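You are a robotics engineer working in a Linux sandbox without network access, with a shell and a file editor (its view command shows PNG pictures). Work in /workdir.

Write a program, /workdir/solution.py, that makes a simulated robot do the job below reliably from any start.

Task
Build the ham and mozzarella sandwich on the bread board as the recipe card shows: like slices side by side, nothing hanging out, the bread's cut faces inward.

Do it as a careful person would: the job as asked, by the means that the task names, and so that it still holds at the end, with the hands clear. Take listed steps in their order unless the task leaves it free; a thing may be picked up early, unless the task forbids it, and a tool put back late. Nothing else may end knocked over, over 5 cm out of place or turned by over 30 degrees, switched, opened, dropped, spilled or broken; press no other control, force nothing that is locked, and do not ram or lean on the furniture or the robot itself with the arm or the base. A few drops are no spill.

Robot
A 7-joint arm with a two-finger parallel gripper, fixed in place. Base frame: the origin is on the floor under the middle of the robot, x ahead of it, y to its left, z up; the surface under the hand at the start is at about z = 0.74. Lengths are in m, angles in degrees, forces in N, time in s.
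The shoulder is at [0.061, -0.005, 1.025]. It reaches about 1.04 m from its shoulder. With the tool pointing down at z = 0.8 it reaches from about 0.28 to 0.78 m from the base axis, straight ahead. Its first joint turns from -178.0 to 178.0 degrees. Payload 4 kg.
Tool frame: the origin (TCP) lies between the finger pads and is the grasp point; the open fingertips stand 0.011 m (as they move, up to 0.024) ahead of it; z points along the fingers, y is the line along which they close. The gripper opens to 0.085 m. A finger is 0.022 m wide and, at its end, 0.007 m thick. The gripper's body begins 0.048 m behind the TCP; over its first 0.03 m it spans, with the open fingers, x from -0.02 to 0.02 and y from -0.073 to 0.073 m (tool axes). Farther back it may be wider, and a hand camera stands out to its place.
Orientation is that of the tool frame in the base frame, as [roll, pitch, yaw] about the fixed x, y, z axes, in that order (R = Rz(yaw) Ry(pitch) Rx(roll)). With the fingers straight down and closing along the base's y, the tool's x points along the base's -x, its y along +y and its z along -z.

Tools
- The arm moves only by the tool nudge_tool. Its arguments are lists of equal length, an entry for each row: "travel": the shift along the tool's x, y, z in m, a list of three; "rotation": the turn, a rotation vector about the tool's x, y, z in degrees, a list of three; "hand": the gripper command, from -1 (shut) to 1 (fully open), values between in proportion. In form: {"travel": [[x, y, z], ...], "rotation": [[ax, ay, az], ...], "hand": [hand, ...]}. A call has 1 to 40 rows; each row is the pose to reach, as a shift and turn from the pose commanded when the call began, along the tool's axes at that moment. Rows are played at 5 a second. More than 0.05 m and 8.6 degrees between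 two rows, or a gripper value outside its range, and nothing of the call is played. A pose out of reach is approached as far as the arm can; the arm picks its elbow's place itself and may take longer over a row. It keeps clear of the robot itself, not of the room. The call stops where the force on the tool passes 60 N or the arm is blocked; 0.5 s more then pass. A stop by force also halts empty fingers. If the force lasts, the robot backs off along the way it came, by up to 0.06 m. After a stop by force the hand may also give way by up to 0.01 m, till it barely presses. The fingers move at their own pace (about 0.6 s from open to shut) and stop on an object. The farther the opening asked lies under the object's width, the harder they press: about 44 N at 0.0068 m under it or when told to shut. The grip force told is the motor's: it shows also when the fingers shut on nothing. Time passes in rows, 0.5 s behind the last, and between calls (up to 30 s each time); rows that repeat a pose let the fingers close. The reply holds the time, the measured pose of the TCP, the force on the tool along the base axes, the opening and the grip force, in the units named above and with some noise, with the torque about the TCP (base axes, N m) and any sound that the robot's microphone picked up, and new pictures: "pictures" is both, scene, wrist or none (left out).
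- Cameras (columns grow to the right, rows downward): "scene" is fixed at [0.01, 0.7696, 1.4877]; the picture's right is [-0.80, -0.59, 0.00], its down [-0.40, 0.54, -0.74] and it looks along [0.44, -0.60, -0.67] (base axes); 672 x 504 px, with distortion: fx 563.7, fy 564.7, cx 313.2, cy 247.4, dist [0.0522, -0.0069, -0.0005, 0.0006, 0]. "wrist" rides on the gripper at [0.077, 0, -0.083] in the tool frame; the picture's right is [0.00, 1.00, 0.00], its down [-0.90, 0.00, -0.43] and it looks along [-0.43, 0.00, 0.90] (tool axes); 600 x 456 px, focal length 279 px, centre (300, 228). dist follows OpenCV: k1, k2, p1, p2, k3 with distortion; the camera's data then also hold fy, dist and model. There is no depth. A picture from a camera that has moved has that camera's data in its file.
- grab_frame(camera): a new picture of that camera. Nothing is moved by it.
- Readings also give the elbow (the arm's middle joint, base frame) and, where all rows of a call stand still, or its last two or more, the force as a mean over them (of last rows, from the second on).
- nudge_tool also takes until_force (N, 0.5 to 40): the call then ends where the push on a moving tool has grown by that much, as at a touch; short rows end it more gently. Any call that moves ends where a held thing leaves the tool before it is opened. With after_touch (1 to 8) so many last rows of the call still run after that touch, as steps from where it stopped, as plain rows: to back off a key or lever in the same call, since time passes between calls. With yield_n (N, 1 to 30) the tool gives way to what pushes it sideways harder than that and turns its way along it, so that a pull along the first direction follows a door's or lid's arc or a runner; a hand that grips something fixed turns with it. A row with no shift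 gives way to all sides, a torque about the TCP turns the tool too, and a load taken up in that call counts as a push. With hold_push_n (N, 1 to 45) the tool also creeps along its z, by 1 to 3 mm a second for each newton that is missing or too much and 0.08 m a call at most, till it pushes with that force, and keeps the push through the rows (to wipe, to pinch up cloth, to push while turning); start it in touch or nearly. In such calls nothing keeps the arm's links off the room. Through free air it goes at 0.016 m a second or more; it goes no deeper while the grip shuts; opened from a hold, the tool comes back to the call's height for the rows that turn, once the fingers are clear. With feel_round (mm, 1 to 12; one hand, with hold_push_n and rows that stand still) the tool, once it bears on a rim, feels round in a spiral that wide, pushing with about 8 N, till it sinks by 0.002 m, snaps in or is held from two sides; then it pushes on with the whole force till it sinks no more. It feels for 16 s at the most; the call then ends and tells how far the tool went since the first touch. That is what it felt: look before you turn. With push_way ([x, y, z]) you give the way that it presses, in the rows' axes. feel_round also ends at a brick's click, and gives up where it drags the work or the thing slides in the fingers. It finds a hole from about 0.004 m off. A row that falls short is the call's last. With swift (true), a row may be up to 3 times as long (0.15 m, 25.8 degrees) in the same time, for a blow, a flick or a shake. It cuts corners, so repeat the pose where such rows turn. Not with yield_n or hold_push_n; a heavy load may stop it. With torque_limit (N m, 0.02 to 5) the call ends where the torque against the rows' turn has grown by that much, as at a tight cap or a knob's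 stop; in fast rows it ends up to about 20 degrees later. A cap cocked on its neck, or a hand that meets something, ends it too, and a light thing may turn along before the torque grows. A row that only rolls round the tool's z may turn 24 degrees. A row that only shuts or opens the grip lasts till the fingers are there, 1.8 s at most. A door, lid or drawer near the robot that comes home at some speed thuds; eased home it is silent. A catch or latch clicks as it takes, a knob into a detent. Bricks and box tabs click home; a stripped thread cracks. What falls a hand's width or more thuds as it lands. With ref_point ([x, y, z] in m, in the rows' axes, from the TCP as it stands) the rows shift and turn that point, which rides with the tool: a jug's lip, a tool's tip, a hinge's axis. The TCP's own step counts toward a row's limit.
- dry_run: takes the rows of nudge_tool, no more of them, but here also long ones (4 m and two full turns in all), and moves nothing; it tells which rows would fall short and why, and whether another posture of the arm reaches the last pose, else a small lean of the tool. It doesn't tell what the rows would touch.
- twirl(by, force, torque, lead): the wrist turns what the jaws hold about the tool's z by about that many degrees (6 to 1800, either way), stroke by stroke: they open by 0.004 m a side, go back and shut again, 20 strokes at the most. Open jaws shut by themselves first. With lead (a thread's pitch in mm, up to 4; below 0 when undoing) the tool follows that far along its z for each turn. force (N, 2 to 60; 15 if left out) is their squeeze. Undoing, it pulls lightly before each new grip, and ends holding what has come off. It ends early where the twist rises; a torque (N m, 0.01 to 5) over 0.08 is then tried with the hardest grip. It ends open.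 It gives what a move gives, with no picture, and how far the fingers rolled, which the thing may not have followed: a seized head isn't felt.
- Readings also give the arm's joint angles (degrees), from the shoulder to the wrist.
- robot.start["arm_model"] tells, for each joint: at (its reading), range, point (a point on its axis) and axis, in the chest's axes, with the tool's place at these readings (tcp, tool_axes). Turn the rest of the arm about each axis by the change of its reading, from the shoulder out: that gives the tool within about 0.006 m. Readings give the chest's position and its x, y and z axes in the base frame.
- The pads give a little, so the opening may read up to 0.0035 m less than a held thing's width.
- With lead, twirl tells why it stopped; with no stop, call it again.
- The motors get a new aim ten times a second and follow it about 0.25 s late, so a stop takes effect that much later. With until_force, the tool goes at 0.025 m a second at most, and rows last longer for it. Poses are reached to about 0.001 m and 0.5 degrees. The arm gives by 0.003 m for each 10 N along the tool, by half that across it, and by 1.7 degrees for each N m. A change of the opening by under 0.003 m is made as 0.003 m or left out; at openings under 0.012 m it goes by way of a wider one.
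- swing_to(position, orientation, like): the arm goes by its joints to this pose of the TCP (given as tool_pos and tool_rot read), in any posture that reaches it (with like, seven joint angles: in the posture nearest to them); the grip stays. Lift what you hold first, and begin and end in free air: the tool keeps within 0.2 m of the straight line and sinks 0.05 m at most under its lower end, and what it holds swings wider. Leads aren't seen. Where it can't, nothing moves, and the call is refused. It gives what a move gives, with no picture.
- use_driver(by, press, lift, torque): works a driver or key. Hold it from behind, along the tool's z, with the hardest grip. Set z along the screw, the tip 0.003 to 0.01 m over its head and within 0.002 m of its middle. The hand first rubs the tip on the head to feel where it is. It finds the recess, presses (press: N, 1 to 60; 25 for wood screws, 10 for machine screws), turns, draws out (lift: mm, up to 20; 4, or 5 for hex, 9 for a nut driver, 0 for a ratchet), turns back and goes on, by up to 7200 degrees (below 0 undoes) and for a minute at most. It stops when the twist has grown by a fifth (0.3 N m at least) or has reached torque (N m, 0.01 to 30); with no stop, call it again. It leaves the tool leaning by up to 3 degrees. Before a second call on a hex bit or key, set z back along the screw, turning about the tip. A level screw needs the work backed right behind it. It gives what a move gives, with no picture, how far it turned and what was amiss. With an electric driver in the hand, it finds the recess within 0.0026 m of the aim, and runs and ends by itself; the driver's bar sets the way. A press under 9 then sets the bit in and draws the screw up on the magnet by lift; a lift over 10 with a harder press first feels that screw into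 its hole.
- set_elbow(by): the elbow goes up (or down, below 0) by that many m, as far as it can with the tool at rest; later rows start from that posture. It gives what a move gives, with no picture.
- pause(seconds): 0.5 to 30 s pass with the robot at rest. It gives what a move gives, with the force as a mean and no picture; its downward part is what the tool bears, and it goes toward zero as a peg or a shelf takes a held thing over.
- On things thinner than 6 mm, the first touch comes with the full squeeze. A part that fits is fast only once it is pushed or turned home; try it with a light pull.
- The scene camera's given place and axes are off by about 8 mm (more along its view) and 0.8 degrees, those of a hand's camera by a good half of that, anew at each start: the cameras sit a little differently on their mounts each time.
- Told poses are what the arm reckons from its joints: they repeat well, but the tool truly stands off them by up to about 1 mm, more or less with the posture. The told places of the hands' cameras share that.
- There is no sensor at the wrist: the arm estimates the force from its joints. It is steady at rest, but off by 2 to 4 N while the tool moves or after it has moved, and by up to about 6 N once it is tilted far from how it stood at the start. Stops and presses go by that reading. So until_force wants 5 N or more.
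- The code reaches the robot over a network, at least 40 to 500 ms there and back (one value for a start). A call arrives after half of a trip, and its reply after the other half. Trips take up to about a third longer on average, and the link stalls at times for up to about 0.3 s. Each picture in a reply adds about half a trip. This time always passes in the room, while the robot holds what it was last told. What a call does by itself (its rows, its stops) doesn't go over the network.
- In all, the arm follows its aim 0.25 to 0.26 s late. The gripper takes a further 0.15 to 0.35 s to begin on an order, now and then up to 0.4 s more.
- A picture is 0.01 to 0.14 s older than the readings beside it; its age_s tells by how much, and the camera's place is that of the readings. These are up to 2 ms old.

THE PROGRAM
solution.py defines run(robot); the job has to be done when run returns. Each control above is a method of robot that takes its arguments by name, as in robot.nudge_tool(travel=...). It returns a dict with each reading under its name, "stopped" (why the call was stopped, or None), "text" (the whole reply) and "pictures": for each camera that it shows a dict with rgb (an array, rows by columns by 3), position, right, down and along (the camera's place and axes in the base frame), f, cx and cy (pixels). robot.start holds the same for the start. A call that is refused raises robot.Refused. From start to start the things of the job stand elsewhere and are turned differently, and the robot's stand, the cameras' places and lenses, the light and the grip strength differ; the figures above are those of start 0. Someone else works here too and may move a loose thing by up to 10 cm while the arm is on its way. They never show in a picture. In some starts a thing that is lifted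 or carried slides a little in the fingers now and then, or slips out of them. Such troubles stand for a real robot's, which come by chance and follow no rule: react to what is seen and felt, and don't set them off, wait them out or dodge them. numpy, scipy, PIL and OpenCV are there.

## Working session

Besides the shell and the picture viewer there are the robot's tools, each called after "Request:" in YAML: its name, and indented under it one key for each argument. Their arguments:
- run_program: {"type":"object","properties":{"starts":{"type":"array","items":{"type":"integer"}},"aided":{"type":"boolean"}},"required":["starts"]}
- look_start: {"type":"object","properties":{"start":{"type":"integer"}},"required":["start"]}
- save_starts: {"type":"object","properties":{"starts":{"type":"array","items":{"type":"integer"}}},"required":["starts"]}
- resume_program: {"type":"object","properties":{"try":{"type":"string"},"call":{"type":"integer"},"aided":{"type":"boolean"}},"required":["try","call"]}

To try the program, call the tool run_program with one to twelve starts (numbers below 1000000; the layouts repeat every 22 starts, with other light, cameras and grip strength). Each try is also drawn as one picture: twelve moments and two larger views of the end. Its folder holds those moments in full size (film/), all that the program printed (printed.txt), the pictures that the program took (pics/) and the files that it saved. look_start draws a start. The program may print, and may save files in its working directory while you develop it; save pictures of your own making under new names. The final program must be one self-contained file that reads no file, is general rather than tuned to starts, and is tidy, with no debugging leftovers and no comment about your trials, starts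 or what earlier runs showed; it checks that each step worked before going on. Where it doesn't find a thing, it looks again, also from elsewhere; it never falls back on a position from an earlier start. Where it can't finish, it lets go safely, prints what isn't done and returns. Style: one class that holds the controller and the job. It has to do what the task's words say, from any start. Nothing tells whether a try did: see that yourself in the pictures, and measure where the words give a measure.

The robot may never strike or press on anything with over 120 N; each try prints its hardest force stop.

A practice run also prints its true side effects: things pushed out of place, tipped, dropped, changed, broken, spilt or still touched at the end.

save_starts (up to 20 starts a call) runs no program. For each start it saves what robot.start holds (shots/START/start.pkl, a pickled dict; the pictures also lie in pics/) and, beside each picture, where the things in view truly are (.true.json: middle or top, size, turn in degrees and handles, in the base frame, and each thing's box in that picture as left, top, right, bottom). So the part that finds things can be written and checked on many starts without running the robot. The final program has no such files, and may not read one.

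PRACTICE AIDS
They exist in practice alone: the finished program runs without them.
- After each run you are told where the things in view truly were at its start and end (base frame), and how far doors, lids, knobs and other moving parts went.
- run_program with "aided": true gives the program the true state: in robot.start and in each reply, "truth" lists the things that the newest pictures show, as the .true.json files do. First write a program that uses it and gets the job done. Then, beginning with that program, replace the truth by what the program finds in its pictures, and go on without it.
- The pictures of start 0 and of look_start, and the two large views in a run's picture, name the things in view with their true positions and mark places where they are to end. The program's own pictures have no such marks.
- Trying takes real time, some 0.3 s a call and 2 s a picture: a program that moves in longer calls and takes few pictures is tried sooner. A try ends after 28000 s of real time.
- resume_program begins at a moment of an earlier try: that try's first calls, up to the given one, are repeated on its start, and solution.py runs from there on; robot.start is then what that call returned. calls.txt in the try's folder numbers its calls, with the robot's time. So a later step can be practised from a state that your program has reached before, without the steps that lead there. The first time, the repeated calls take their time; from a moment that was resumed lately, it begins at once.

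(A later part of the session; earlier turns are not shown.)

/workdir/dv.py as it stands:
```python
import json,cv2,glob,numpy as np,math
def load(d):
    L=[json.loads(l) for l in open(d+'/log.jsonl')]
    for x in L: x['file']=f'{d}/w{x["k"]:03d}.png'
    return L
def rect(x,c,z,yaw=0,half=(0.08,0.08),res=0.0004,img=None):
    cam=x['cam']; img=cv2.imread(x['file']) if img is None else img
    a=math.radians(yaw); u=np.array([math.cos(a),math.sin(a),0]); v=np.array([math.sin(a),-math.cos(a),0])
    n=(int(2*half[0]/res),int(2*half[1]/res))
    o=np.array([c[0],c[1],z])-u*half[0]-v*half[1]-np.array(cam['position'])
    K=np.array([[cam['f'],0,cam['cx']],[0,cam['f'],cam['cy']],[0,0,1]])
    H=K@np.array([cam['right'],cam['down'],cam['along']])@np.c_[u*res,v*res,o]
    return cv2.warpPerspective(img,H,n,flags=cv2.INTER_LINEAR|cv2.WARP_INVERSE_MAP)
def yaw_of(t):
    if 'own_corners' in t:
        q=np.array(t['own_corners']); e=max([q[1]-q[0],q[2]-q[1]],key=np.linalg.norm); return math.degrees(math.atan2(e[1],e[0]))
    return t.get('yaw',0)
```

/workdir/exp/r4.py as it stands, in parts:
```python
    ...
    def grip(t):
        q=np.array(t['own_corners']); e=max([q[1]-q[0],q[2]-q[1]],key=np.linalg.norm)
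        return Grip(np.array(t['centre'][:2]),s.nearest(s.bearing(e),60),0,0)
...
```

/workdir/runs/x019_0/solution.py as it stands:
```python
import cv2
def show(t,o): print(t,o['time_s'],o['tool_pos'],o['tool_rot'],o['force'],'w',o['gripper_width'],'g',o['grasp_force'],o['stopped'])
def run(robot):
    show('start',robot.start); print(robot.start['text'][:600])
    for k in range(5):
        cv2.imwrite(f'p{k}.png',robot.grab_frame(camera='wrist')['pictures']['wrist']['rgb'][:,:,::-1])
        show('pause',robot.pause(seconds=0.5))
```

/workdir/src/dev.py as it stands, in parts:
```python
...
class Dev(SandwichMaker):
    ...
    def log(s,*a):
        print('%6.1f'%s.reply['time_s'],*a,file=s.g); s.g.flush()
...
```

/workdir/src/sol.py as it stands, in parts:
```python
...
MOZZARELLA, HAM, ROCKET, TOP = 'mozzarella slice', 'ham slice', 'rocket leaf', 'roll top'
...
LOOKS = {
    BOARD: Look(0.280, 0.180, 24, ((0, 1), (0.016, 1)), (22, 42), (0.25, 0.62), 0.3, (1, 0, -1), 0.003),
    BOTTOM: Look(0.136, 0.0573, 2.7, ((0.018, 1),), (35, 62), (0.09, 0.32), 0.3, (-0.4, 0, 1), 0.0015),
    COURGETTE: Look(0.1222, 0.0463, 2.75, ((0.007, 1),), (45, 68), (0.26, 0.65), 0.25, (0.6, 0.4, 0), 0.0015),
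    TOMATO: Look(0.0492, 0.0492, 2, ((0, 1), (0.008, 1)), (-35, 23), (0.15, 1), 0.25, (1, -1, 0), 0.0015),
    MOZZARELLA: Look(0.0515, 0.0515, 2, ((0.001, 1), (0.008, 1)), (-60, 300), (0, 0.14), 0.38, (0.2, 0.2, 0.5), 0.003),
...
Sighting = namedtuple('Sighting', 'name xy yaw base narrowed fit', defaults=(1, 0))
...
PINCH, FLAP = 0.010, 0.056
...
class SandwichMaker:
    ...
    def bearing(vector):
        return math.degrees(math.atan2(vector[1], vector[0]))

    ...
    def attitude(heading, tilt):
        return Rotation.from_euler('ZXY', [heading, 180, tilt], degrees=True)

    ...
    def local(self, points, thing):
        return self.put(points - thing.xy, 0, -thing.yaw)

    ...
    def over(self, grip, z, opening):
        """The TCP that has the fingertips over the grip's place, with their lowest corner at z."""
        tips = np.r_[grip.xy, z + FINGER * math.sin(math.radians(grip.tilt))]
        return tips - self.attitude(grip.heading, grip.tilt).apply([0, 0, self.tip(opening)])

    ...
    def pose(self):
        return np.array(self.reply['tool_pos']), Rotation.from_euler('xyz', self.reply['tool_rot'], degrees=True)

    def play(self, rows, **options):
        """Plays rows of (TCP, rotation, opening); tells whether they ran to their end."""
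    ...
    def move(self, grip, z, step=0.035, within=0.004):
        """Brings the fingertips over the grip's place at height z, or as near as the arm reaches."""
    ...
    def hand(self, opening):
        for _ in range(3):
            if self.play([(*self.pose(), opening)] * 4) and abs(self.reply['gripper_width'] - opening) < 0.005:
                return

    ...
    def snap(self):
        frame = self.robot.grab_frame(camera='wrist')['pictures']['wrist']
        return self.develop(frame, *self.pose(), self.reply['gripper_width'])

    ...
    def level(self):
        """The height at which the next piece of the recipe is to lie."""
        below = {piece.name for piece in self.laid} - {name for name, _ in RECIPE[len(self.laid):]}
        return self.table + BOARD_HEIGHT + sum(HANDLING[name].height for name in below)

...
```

View /workdir/runs/042_start100/film.png

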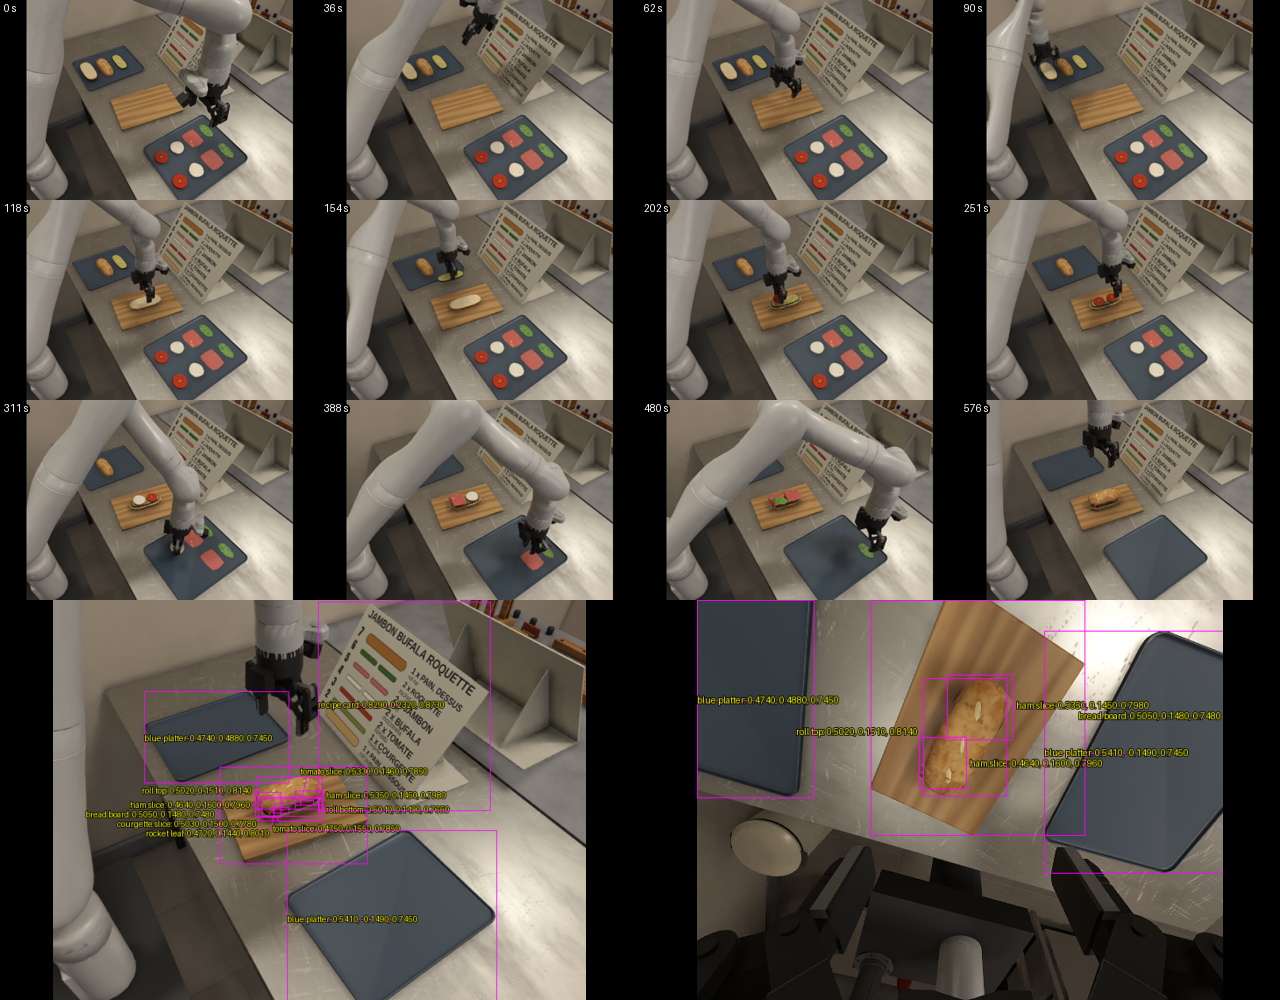

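View /workdir/runs/042_start105/film.png

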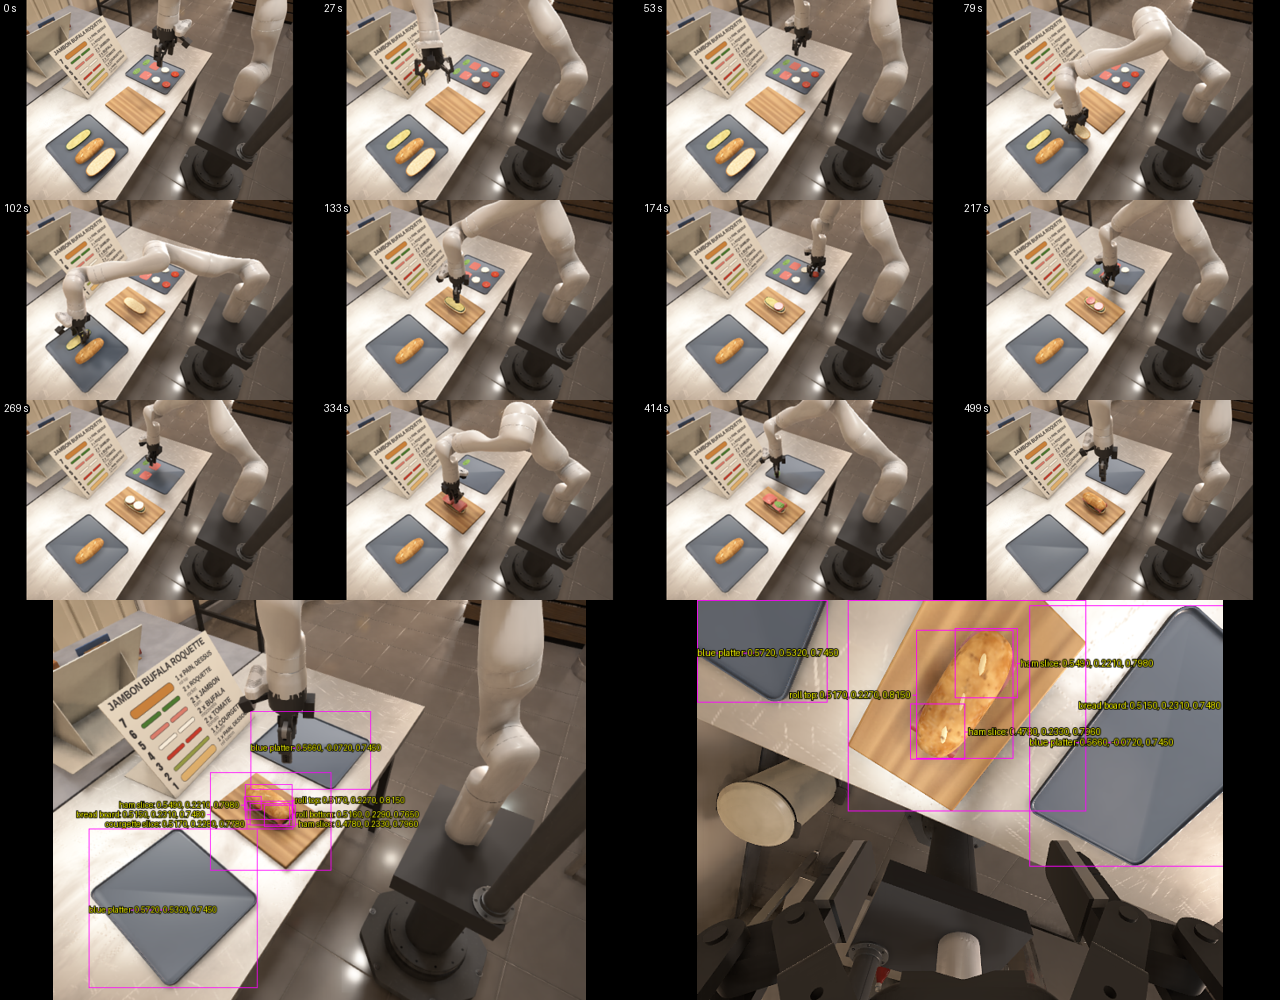

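```bash
cd /workdir; cp src/sol.py src/sol_042.py; head -c 1500 runs/042_start100/calls.txt; echo; tail -n 12 runs/042_start100/calls.txt | cut -c1-250; ls runs/042_start100/pics | tail; for s in 100 101 102 103 104 105 106 107 108 109; do echo $s $(grep -c -i "left the tool" runs/042_start$s/calls.txt) $(grep -c -i "thud" runs/042_start$s/calls.txt) $(ls runs/042_start$s/pics/*.png | wc -l); done
```

```text
1 12.6 s swing_to
2 15.8 s nudge_tool
3 16.1 s grab_frame
4 19.8 s nudge_tool
5 20.1 s grab_frame
6 24.0 s nudge_tool
7 24.3 s grab_frame
8 28.1 s nudge_tool
9 28.4 s grab_frame
10 32.1 s nudge_tool
11 32.4 s grab_frame
12 36.1 s nudge_tool
13 36.5 s grab_frame
14 40.2 s nudge_tool
15 40.5 s grab_frame
16 44.1 s nudge_tool
17 44.5 s grab_frame
18 50.6 s nudge_tool
19 51.0 s grab_frame
20 53.6 s nudge_tool
21 55.9 s nudge_tool
22 57.1 s nudge_tool
23 58.3 s nudge_tool
24 59.5 s nudge_tool
25 60.8 s nudge_tool
26 62.2 s nudge_tool
27 65.6 s nudge_tool
28 65.9 s grab_frame
29 68.1 s nudge_tool
30 68.4 s grab_frame
31 72.4 s nudge_tool
32 72.7 s grab_frame
33 76.6 s nudge_tool
34 76.9 s grab_frame
35 79.9 s nudge_tool
36 80.2 s grab_frame
37 83.6 s nudge_tool
38 83.9 s grab_frame
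39 87.6 s nudge_tool
40 87.9 s grab_frame
41 90.3 s nudge_tool
42 90.6 s grab_frame
43 92.8 s nudge_tool
44 94.1 s nudge_tool
45 96.3 s nudge_tool
46 97.6 s pause
47 98.9 s pause
48 100.6 s nudge_tool
49 100.9 s grab_frame
50 104.9 s nudge_tool
51 106.1 s nudge_tool
52 108.8 s nudge_tool
53 109.1 s grab_frame
54 110.9 s nudge_tool
55 112.1 s nudge_tool
56 114.2 s nudge_tool
57 116.2 s nudge_tool
58 117.8 s nudge_tool
59 119.8 s nudge_tool
60 121.7 s nudge_tool
61 122.0 s grab_frame
62 123.4 s nudge_tool
63 123.8 s grab_frame
64 127.2 s nudge_tool
65 127.5 s grab_frame
66 130.2 s nudge_tool
67 130.5 s grab_frame
68 133.1 s nudge_tool
69 134.3 s nudge_tool
70 135.5 s nudge_tool
71 136.7 s nudge_tool
72 138
341 561.1 s nudge_tool
342 562.7 s nudge_tool
343 564.8 s nudge_tool
344 566.6 s nudge_tool
345 566.9 s grab_frame
346 568.4 s nudge_tool
347 568.7 s grab_frame
348 570.4 s nudge_tool
349 570.7 s grab_frame
350 572.5 s nudge_tool
351 574.4 s nudge_tool
352 575.8 s nudge_tool
376_wrist.json
376_wrist.png
380_wrist.json
380_wrist.png
389_wrist.json
389_wrist.png
391_wrist.json
391_wrist.png
393_wrist.json
393_wrist.png
100 0 0 84
101 0 0 84
102 0 0 92
103 0 0 84
104 0 0 88
105 0 0 88
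106 0 0 84
107 0 0 88
108 0 0 90
109 0 0 84
```

```bash
cd /workdir; cat > over.py <<'E'
import numpy as np
D={
100:((.504,.149,172),[[[0.493,0.188],[0.437,0.186],[0.443,0.132],[0.495,0.132]],[[0.499,0.124],[0.561,0.113],[0.571,0.166],[0.511,0.176]]],[(.464,.16),(.535,.145)]),
101:((.511,.168,159),[[[0.435,0.171],[0.489,0.142],[0.515,0.191],[0.459,0.218]],[[0.501,0.142],[0.559,0.118],[0.579,0.169],[0.522,0.192]]],[(.474,.181),(.54,.155)]),
102:((.673,.262,117),[[[0.648,0.248],[0.678,0.193],[0.726,0.218],[0.696,0.273]],[[0.62,0.305],[0.646,0.25],[0.695,0.273],[0.669,0.326]]],[(.687,.233),(.658,.288)]),
103:((.524,.117,-174),[[[0.583,0.152],[0.524,0.15],[0.526,0.095],[0.585,0.1]],[[0.52,0.148],[0.458,0.14],[0.464,0.087],[0.524,0.094]]],[(.556,.124),(.491,.117)]),
104:((.666,.143,170),[[[0.659,0.119],[0.72,0.104],[0.733,0.157],[0.672,0.171]],[[0.598,0.127],[0.658,0.118],[0.667,0.171],[0.607,0.18]]],[(.696,.138),(.633,.149)]),
105:((.516,.229,172),[[[0.585,0.242],[0.524,0.253],[0.514,0.2],[0.575,0.188]],[[0.448,0.209],[0.504,0.203],[0.511,0.257],[0.459,0.263]]],[(.549,.221),(.478,.233)]),
106:((.553,.215,178),[[[0.552,0.188],[0.611,0.188],[0.616,0.241],[0.555,0.242]],[[0.554,0.244],[0.492,0.249],[0.487,0.195],[0.549,0.19]]],[(.584,.214),(.52,.22)]),
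107:((.555,.245,-84),[[[0.53,0.248],[0.535,0.187],[0.59,0.192],[0.58,0.25]],[[0.521,0.307],[0.528,0.248],[0.58,0.251],[0.575,0.312]]],[(.559,.22),(.551,.279)]),
108:((.551,.195,-177),[[[0.49,0.161],[0.55,0.166],[0.548,0.219],[0.485,0.216]],[[0.61,0.227],[0.55,0.224],[0.551,0.17],[0.612,0.173]]],[(.519,.19),(.58,.198)]),
109:((.524,.217,-161),[[[0.533,0.192],[0.589,0.212],[0.576,0.263],[0.515,0.244]],[[0.507,0.241],[0.449,0.221],[0.466,0.169],[0.526,0.189]]],[(.554,.227),(.487,.205)]),
}
a=np.linspace(0,2*np.pi,2000);r=np.c_[np.cos(a),np.sin(a)];h=np.array([.072,.030]);o=r/((np.abs(r/h)**2.7).sum(1,keepdims=True))**(1/2.7)
for s,((x,y,t),hams,mid) in D.items():
    c,sn=np.cos(np.radians(t)),np.sin(np.radians(t));R=np.array([[c,-sn],[sn,c]])
    out=[]
    for hm,m in zip(hams,mid):
        p=(np.array(hm)-[x,y])@R; m=(np.array(m)-[x,y])@R
        d=[np.linalg.norm(o-q,axis=1).min()*(1 if (np.abs(q/h)**2.7).sum()>1 else -1) for q in p]
        out.append(f"mid {m[0]*1e3:5.0f},{m[1]*1e3:3.0f} box {(np.abs(p)-h).max(0)*1e3} outline {max(d)*1e3:4.1f}")
    np.set_printoptions(precision=0,suppress=True)
    print(s,' | '.join(out))
E
python3 over.py
cat > endm.py <<'E'
import sys,glob,cv2,numpy as np
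run=sys.argv[1]; ks=[int(k) for k in sys.argv[2].split(',')]
rows=[]
for s in sys.argv[3:]:
    fs=sorted(glob.glob(f'runs/{run}_start{s}/pics/*_wrist.png'))
    row=[]
    for k in ks:
        im=cv2.imread(fs[k])[60:340,160:440].copy()
        cv2.putText(im,f'{s} {k}',(4,16),0,0.5,(255,0,255),1); row.append(im)
    rows.append(np.vstack(row))
n=5
while len(rows)%n: rows.append(np.zeros_like(rows[0]))
cv2.imwrite('my/a.png',np.vstack([np.hstack(rows[i:i+n]) for i in range(0,len(rows),n)]))
E
python3 endm.py 042 -8,-1 100 101 102 103 104 105 106 107 108 109
```

```text
100 mid    41, -5 box [-0.50263466  7.08955057] outline 11.5 | mid   -31, -0 box [-8.01798211 -2.28321628] outline  6.5
101 mid    39,  1 box [0. 2.] outline  9.7 | mid   -32,  2 box [-9. -1.] outline  8.6
102 mid   -32,  1 box [-8. -1.] outline  6.9 | mid    30,  2 box [-10.  -0.] outline  6.9
103 mid   -33, -4 box [-10.   3.] outline  7.7 | mid    33, -3 box [-9.  1.] outline  9.1
104 mid   -30, -0 box [-8. -1.] outline  7.0 | mid    34, -0 box [-7. -2.] outline  7.7
105 mid   -34,  3 box [-5.  2.] outline 11.9 | mid    38,  1 box [-7. -1.] outline  9.3
106 mid   -31, -0 box [-10.  -2.] outline  7.2 | mid    33, -4 box [-7.  2.] outline 10.5
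107 mid    25,  1 box [-16.  -1.] outline  5.9 | mid   -34, -0 box [-7. -3.] outline  8.0
108 mid    32,  3 box [-7.  1.] outline  9.8 | mid   -29, -1 box [-11.  -1.] outline  7.2
109 mid   -32,  0 box [-8. -2.] outline  6.8 | mid    39, -1 box [-2. -2.] outline 11.1
```

View /workdir/my/a.png

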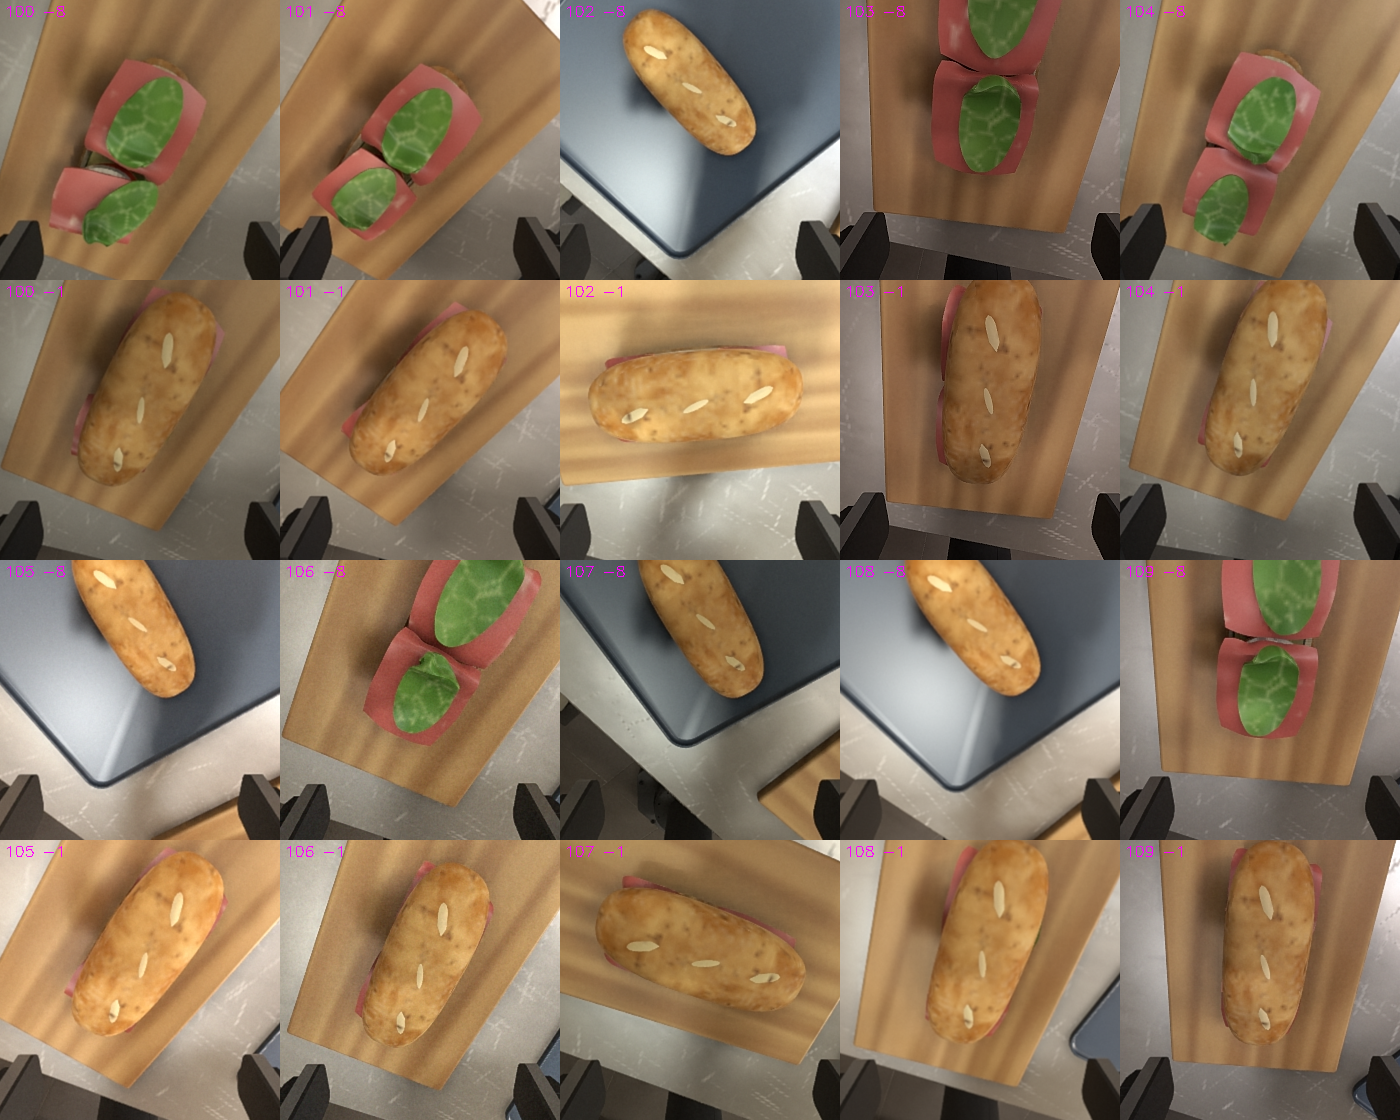

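```bash
cd /workdir; cat > seq.py <<'E'
import sys,glob,json,cv2,numpy as np
d=sys.argv[1]
fs=sorted(glob.glob(f'runs/{d}/pics/*_wrist.png'))[::int(sys.argv[4]) if len(sys.argv)>4 else 1]
a,b=int(sys.argv[2]),int(sys.argv[3])
t=[]
for f in fs[a:b]:
    im=cv2.resize(cv2.imread(f)[40:400,120:480],(200,200),interpolation=cv2.INTER_AREA)
    cv2.putText(im,f.split('/')[-1][:3],(4,16),0,0.5,(255,0,255),1); t.append(im)
n=8
while len(t)%n: t.append(np.zeros_like(t[0]))
cv2.imwrite('my/a.png',np.vstack([np.hstack(t[i:i+n]) for i in range(0,len(t),n)]))
E
ls runs/042_start100/pics | head -20 | tr '\n' ' '; cat runs/042_start100/pics/$(ls runs/042_start100/pics | grep json | tail -1); echo
for s in 100 102 104 105 107 108; do echo == $s; python3 - <<E
import glob,json
fs=sorted(glob.glob('runs/042_start$s/pics/*_wrist.json'))
print(' '.join(f"{f.split('/')[-1][:3]}:{j['position'][0]:.2f},{j['position'][1]:.2f},{j['position'][2]:.2f}" for f in fs[14:] for j in [json.load(open(f))]))
E
done 2>&1 | cut -c1-1700 | head -4
```

```text
000_scene.json 000_scene.png 000_wrist.json 000_wrist.png 004_wrist.json 004_wrist.png 007_wrist.json 007_wrist.png 009_wrist.json 009_wrist.png 012_wrist.json 012_wrist.png 014_wrist.json 014_wrist.png 017_wrist.json 017_wrist.png 019_wrist.json 019_wrist.png 022_wrist.json 022_wrist.png {"position": [0.5534, 0.1697, 0.9966], "right": [0.3179, -0.9481, 0.0074], "down": [-0.8558, -0.2836, 0.4327], "along": [-0.4081, -0.1439, -0.9015], "f": 278.8, "cx": 300.0, "cy": 228.0, "age_s": 0.04}
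== 100
046:0.58,-0.18,0.95 049:0.51,0.15,1.12 051:0.40,0.53,0.92 054:0.37,0.57,0.88 062:0.37,0.56,0.89 067:0.54,0.06,0.89 077:0.55,0.17,0.92 079:0.55,0.17,0.92 082:0.58,0.53,0.92 084:0.54,0.57,0.88 099:0.54,0.57,0.88 105:0.54,0.07,0.90 113:0.55,0.17,0.94 116:0.55,0.17,0.94 118:0.48,-0.11,0.92 120:0.49,-0.06,0.88 133:0.49,-0.06,0.88 137:0.54,0.07,0.90 145:0.52,0.17,0.95 148:0.52,0.17,0.95 150:0.48,-0.23,0.92 153:0.50,-0.24,0.88 165:0.50,-0.24,0.88 170:0.54,0.07,0.90 178:0.58,0.16,0.95 180:0.58,0.16,0.95 182:0.55,-0.23,0.92 184:0.57,-0.23,0.88 195:0.57,-0.23,0.88 200:0.54,0.06,0.91 207:0.52,0.17,0.96 210:0.52,0.17,0.96 212:0.55,-0.11,0.93 214:0.56,-0.15,0.88 225:0.56,-0.15,0.88 230:0.54,0.07,0.91 238:0.58,0.16,0.96 240:0.58,0.16,0.96 242:0.63,-0.10,0.92 244:0.65,-0.11,0.88 253:0.65,-0.12,0.94 257:0.45,0.11,0.98 267:0.52,0.17,0.97 269:0.52,0.17,0.97 271:0.63,-0.22,0.93 274:0.66,-0.17,0.88 283:0.65,-0.17,0.94 289:0.40,0.22,0.98 299:0.58,0.16,0.97 302:0.58,0.16,0.97 304:0.70,-0.10,0.92 306:0.72,-0.06,0.88 314:0.72,-0.06,0.94 320:0.46,0.21,0.98 329:0.52,0.17,0.97 331:0.52,0.17,0.97 334:0.70,-0.22,0.92 336:0.73,-0.17,0.88 344:0.73,-0.17,0.94 348:0.40,0.20,0.98 359:0.58,0.16,0.97 361:0.58,0.16,0.97 363:0.49,0.53,0.92 365:0.45,0.57,0.88 376:0.45,0.57,0.88 380:0.54,0.07,0.93 389:0.55,0.17,0.97 391:0.55,0.17,0.97 393:0.55,0.17,1.00
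== 102
045:0.69,-0.13,0.95 048:0.68,0.27,1.12 050:0.53,0.62,0.92 053:0.50,0.65,0.88 061:0.51,0.65,0.89 067:0.62,0.19,0.89 076:0.72,0.28,0.92 078:0.72,0.28,0.92 081:0.68,0.59,0.95 083:0.67,0.57,1.02 102:0.68,0.56,0.94 104:0.71,0.54,1.02 118:0.69,0.56,0.94 120:0.69,0.57,0.90 139:0.69,0.57,0.91 144:0.60,0.22,0.92 152:0.72,0.28,0.94 155:0.72,0.28,0.94 157:0.59,-0.04,0.92 159:0.62,-0.05,0.88 171:0.62,-0.05,0.88 178:0.62,0.18,0.90 186:0.71,0.31,0.95 188:0.71,0.31,0.95 190:0.57,-0.16,0.92 192:0.60,-0.17,0.88 205:0.60,-0.17,0.88 212:0.62,0.18,0.90 220:0.73,0.25,0.95 222:0.73,0.25,0.95 224:0.66,-0.05,0.92 226:0.68,-0.00,0.88 237:0.68,-0.00,0.88 241:0.62,0.18,0.91 251:0.71,0.31,0.96 253:0.71,0.31,0.96 255:0.65,-0.17,0.93 258:0.68,-0.14,0.88 268:0.68,-0.14,0.88 273:0.62,0.18,0.91 281:0.74,0.25,0.96 283:0.73,0.25,0.96 285:0.73,-0.18,0.92 288:0.76,-0.15,0.88 296:0.76,-0.15,0.94 301:0.77,0.18,0.98 312:0.71,0.31,0.97 314:0.71,0.31,0.96 316:0.74,-0.06,0.92 320:0.77,-0.04,0.88 331:0.74,-0.07,0.92 333:0.77,-0.04,0.88 343:0.77,-0.04,0.94 348:0.74,0.24,0.98 358:0.74,0.25,0.97 360:0.74,0.25,0.97 362:0.79,-0.19,0.92 365:0.83,-0.16,0.88 373:0.83,-0.16,0.94 378:0.77,0.18,0.98 389:0.71,0.31,0.97 391:0.70,0.31,0.97 393:0.81,-0.07,0.92 396:0.84,-0.06,0.88 404:0.84,-0.06,0.94 408:0.74,0.24,0.98 418:0.74,0.25,0.97 420:0.74,0.25,0.97 422:0.61,0.61,0.94 424:0.59,0.59,1.00 437:0.54,0.58,0.92 440:0.52,0.62,0.87 451:0.52,0.62,0.88 455:0.62,0.18,0.93 463:0.72,0.28,0.97 465:0.72,0.28,0.97 467:0.72,0.28,1.00
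```

```bash
cd /workdir; cat > seq2.py <<'E'
import sys,glob,json,numpy as np
# prints a compact trace: height class of each wrist picture, to spot repeats
for d in sys.argv[1:]:
    fs=sorted(glob.glob(f'runs/{d}/pics/*_wrist.json'))
    P=[(f.split('/')[-1][:3],json.load(open(f))['position']) for f in fs[16:]]
    print(d,' '.join(f"{n}({p[0]*100:.0f},{p[1]*100:.0f})" for n,p in P if p[2]<0.887 or 0.935<p[2]<0.945 and abs(p[1]-0.2)>0.15))
E
python3 seq2.py 042_start104 042_start105 042_start107 042_start108
cat > pk.py <<'E'
import sys,glob,cv2,numpy as np
# pk.py cols size x0 y0 x1 y1 dir:n,n,n ...
n,sz,x0,y0,x1,y1=map(int,sys.argv[1:7]); t=[]
for a in sys.argv[7:]:
    d,ks=a.split(':')
    for k in ks.split(','):
        im=cv2.imread(f'runs/{d}/pics/{int(k):03d}_wrist.png')[y0:y1,x0:x1]
        im=cv2.resize(im,(sz,sz*(y1-y0)//(x1-x0)),interpolation=cv2.INTER_AREA if sz<x1-x0 else cv2.INTER_CUBIC)
        cv2.putText(im,d[-3:]+' '+k,(4,16),0,0.5,(255,0,255),1); t.append(im)
while len(t)%n: t.append(np.zeros_like(t[0]))
cv2.imwrite('my/a.png',np.vstack([np.hstack(t[i:i+n]) for i in range(0,len(t),n)]))
E
python3 pk.py 5 280 130 60 470 400 042_start100:242,244,253,257,267,271,274,283,289,299,304,306,314,320,329
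```

```text
042_start104 052(55,53) 123(65,-13) 134(65,-13) 155(65,-25) 174(65,-25) 193(72,-12) 205(72,-12) 225(72,-18) 237(72,-18) 255(80,-18) 264(80,-18) 286(80,-8) 294(80,-8) 313(84,-21) 330(82,-16) 339(82,-16) 375(84,-12) 385(84,-12) 405(63,51) 415(63,51)
042_start105 051(48,62) 118(53,-4) 130(53,-4) 150(52,-14) 162(52,-15) 181(61,-2) 193(61,-2) 213(60,-11) 224(60,-11) 243(68,-11) 252(68,-11) 273(68,-5) 283(68,-5) 305(75,-11) 315(75,-11) 337(75,-5) 352(71,5) 398(57,58) 408(57,58)
042_start107 051(50,65) 120(60,-2) 134(60,-2) 156(60,-12) 169(60,-12) 189(67,-14) 201(67,-14) 220(65,4) 231(65,4) 249(75,-8) 258(75,-8) 279(74,2) 289(74,2) 311(81,3) 322(81,3) 343(82,-8) 353(82,-8) 371(60,61) 402(50,62) 413(50,62)
042_start108 051(52,59) 079(70,51) 122(59,-2) 134(58,-3) 155(57,-13) 166(57,-13) 218(64,-14) 229(64,-14) 249(64,4) 260(64,4) 279(72,-12) 288(72,-11) 310(73,-6) 320(73,-6) 341(80,-7) 350(80,-7) 370(80,-13) 379(79,-13) 414(57,57) 425(57,58)
```

View /workdir/my/a.png

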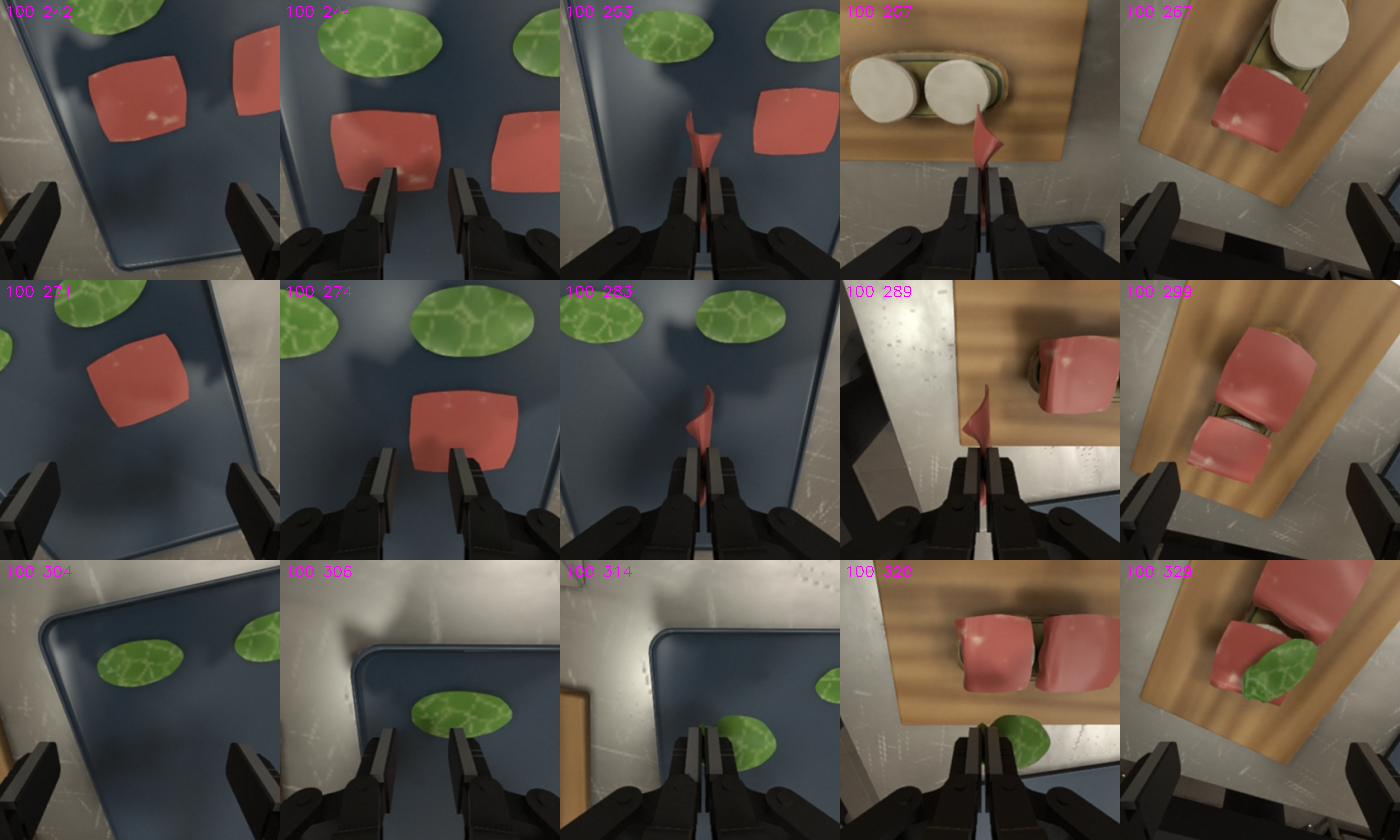

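```bash
cd /workdir; cat src/dev.py; cat tser.py; head -c 600 runs/041_start18/log.jsonl; ls -d runs/03[015]_* runs/041_*
```

```text
import json, sys, time
class Dev(SandwichMaker):
    def __init__(s, robot):
        super().__init__(robot); s.k=0; s.f=open('log.jsonl','w'); s.g=open('dev.txt','w'); s.truth=[]
    def log(s,*a):
        print('%6.1f'%s.reply['time_s'],*a,file=s.g); s.g.flush()
    def stack(s):
        f=sys._getframe(2); o=[]
        while f and len(o)<3:
            if f.f_code.co_name not in o+['<genexpr>','wrap']: o.append(f.f_code.co_name)
            f=f.f_back
        return '<'.join(o)
    def snap(s):
        o=s.robot.grab_frame(camera='wrist'); c=o['pictures']['wrist']; s.truth=o.get('truth') or []
        cv2.imwrite(f'w{s.k:03d}.png',c['rgb'][:,:,::-1]); r=s.reply
        tag=s.stack()+' '+(RECIPE[len(s.laid)][0] if len(s.laid)<11 else 'end')
        s.f.write(json.dumps(dict(k=s.k,tag=tag,truth=s.truth,mount=s.mount.tolist(),cam={a:(b.tolist() if hasattr(b,'tolist') else b) for a,b in c.items() if a!='rgb'},tool=[r['tool_pos'],r['tool_rot'],r['gripper_width'],r['grasp_force']],t=r['time_s']))+'\n'); s.f.flush()
        s.log('  pic',s.k,tag); s.k+=1
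        return s.develop(c,*s.pose(),r['gripper_width'])
    def tru(s,p):
        T=[t for t in s.truth if t['name']==p.name]
        if not T: return 'no truth'
        t=min(T,key=lambda t:np.linalg.norm(t['centre'][:2]-p.xy)); y=t.get('yaw',0)
        if 'own_corners' in t:
            q=np.array(t['own_corners']); e=max([q[1]-q[0],q[2]-q[1]],key=np.linalg.norm); y=s.bearing(e)
        return 'true-%s yaw %.0f z %.3f %s'%(np.round(s.local(np.array(t['centre'][:2]),p)*1000,1),s.nearest(y-p.yaw,0) if p.name[0] not in 'tm' else 0,t['centre'][2],' '.join('%s %s'%(k,t[k]) for k in('tilt','lies_open') if k in t))
    def fmt(s,v):
        if isinstance(v,Picture): return 'pic'
        if isinstance(v,Sighting): return '<%s %s yaw %.0f base %.4f fit %.2f | %s>'%(v.name,np.round(v.xy,4),v.yaw,v.base,v.fit,s.tru(v))
        if isinstance(v,Grip): return '<G %s h %.0f t %.0f s %d>'%(np.round(v.xy,4),v.heading,v.tilt,v.side)
        if isinstance(v,(tuple,list)): return '('+', '.join(map(s.fmt,v))+')'
        if isinstance(v,float): return '%.4f'%v
        if isinstance(v,np.ndarray): return str(np.round(v,4))
        return str(v)
    def play(s,rows,**o):
        try: return super().play(rows,**o)
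        finally:
            r=s.reply
            s.log('   >',s.stack(),len(rows),'miss',np.round((np.array(r['tool_pos'])-rows[-1][0])*1000,1),'F',r['force'][2],'cmd %.1f w %.1f g'%(rows[-1][2]*1000,r['gripper_width']*1000),r['grasp_force'])
            if r['stopped']: s.log('  STOP',s.stack(),r['stopped'][:70],r['tool_pos'],r['force'],r['gripper_width'],r['grasp_force'])
            for l in r['text'].split('\n'):
                if 'reach' in l or 'sound' in l or 'heard' in l or 'short' in l: s.log('  TEXT',s.stack(),l[:200])
    def accept(s,p,pic):
        s.log('ACCEPT',s.fmt(p),'SEAT',s.tru(s.seat())); super().accept(p,pic)
    def calibrate(s):
        r=super().calibrate(); s.log('calibrate',r,np.round(s.mount[:3]*1000,1),np.round(np.degrees(s.mount[3:]),2),'table',s.table); return r
    def survey(s,w,turn=90):
        super().survey(w,turn); s.log('survey',turn,{n:s.fmt(s.spots[n]) for n in w})
    def in_hand(s,pic,name,grip,z):
        r=super().in_hand(pic,name,grip,z); tcp,R=s.pose()
        s.log('in_hand',s.fmt(r),'w',s.reply['gripper_width'],'g',s.reply['grasp_force'],'z %.4f'%z,s.tru(Sighting(name,(tcp+R.apply([0,0,s.tip(s.opening)]))[:2],grip.heading,z))); return r
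def _wrap(n,args):
    def wrap(s,*a,**k):
        if args: s.log(n,'>',s.fmt(a))
        r=getattr(SandwichMaker,n)(s,*a,**k)
        if not args: s.log(n,s.fmt(r),'w',s.reply['gripper_width'],'g',s.reply['grasp_force'],'F',s.reply['force'][2])
        return r
    setattr(Dev,n,wrap)
for n in 'locate choose_grip lower_around close_on stands squeeze touch lies_rumpled hangs_out'.split(): _wrap(n,0)
for n in 'give_back review drag follow_board move_along set_down'.split(): _wrap(n,1)
def run(robot):
    Dev(robot).run()
import sys,glob,numpy as np
from dv import *
d=sorted(glob.glob('runs/*_start'+sys.argv[1]))[-1] if sys.argv[1].isdigit() else sys.argv[1]
L=load(d); names=sys.argv[2].split(','); a,b=(float(v) for v in sys.argv[3:5]) if len(sys.argv)>3 else (0,1e9)
roll=None;prev=None
for x in L:
    for t in x['truth']:
        if t['name']=='roll bottom': roll=t
    if not a<=x['t']<=b or roll is None: continue
    y=math.radians(roll['yaw']); M=np.array([[math.cos(y),math.sin(y)],[-math.sin(y),math.cos(y)]]); o=[]
    for t in x['truth']:
        q=M@(np.array(t['centre'][:2])-roll['centre'][:2])*1000
        if t['name'][:3] in names and np.linalg.norm(q)<75:
            s='%s(%.0f,%.0f,z%.0f)'%(t['name'][:3],q[0],q[1],t['centre'][2]*1000-756)
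            if 'own_corners' in t: s+=str(sorted((int(round((M@(np.array(c[:2])-roll['centre'][:2]))[0]*1000)),int(round(c[2]*1000-756))) for c in t['own_corners'])).replace(' ','')
            o.append(s)
    if o and o!=prev: print(x['k'],x['t'],x['tag'][:12],' '.join(o))
    prev=o or prev
{"k": 0, "tag": "view<survey<prepare roll bottom", "truth": [{"name": "roll bottom", "centre": [0.465, 0.509, 0.753], "size": [0.144, 0.06, 0.018], "yaw": -88.0, "tilt": 0, "foot_top_z": [0.744, 0.762]}, {"name": "courgette slice", "centre": [0.635, 0.516, 0.747], "size": [0.13, 0.048, 0.007], "yaw": -88.0, "tilt": 0, "foot_top_z": [0.744, 0.751]}, {"name": "tomato slice", "centre": [0.436, -0.033, 0.748], "size": [0.05, 0.05, 0.008], "yaw": -36.0, "tilt": 0, "foot_top_z": [0.744, 0.752]}, {"name": "tomato slice", "centre": [0.443, -0.14, 0.748], "size": [0.05, 0.05, 0.008], "yaw": 14.0, "tiltruns/030_start1
runs/030_start11
runs/030_start14
runs/030_start16
runs/030_start5
runs/030_start7
runs/031_start10
runs/031_start12
runs/031_start13
runs/031_start15
runs/031_start3
runs/031_start6
runs/031_start8
runs/031_start9
runs/035_start13
runs/035_start15
runs/035_start17
runs/035_start18
runs/035_start19
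runs/035_start20
runs/035_start21
runs/035_start6
runs/041_start1
runs/041_start12
runs/041_start15
runs/041_start18
runs/041_start19
runs/041_start4
```

```bash
cd /workdir; cat > exp/dr1.py <<'E'

RECIPE = tuple((n, 0.028 if n == HAM else o) for n, o in RECIPE)
def _note(s, what, grip):
    s.snap(); name = s.holding[0]; tcp, R = s.pose(); way = grip.side * s.way(grip.heading - 90)
    mid = grip.xy - way * (LOOKS[name].length / 2 - PINCH); fr = Sighting(name, mid, s.bearing(way), 0)
    T = [t for t in s.truth if t['name'] == name and np.linalg.norm(t['centre'][:2] - mid) < 0.1]
    if not T: s.log('DR', name[:3], what, 'none'); return
    t = min(T, key=lambda t: np.linalg.norm(t['centre'][:2] - mid - 0.005 * way) - 3 * t['centre'][2])
    z0 = s.level(); c = np.array(t['own_corners']); q = np.c_[s.local(c[:, :2], fr), c[:, 2] - z0] * 1000
    q = q[np.argsort(q[:, 0] + q[:, 2])]
    s.log('DR', name[:3], len(s.laid), what, 'pic', s.k - 1, 'tcp', np.round(s.local(tcp[:2], fr) * 1000).astype(int), 'mid', np.round(s.local(np.array(t['centre'][:2]), fr) * 1000).astype(int), str(np.round(q).astype(int).tolist()).replace(' ', ''), t.get('lies_open'), 'w', s.reply['gripper_width'])
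def drape(s, grip, floor):
    way, rotation = grip.side * s.way(grip.heading - 90), s.attitude(grip.heading, grip.tilt)
    end = grip.xy - 0.0075 * way
    def row(along, height, opening=0.0):
        return s.over(grip._replace(xy=end + along * way), floor + height, opening), rotation, opening
    s.move(grip._replace(xy=end - 0.042 * way), floor + FLAP + 0.005, step=0.03, within=0.0007)
    _note(s, 'hang', grip)
    s.play([row(-0.042 * left, 0.008 + 0.046 * left) for left in np.linspace(1, 0, 11)])
    _note(s, 'down', grip)
    s.play([row(0, 0.0045)])
    s.play([row(opening / 3, 0.0045, opening) for opening in np.repeat([0.014, 0.028], 3)])
    s.hand(0.028)
    _note(s, 'open', grip)
Dev.drape = drape
E
cat src/sol.py src/dev.py exp/dr1.py > solution.py; python3 -c "import solution"
```

```text
(no output)
```

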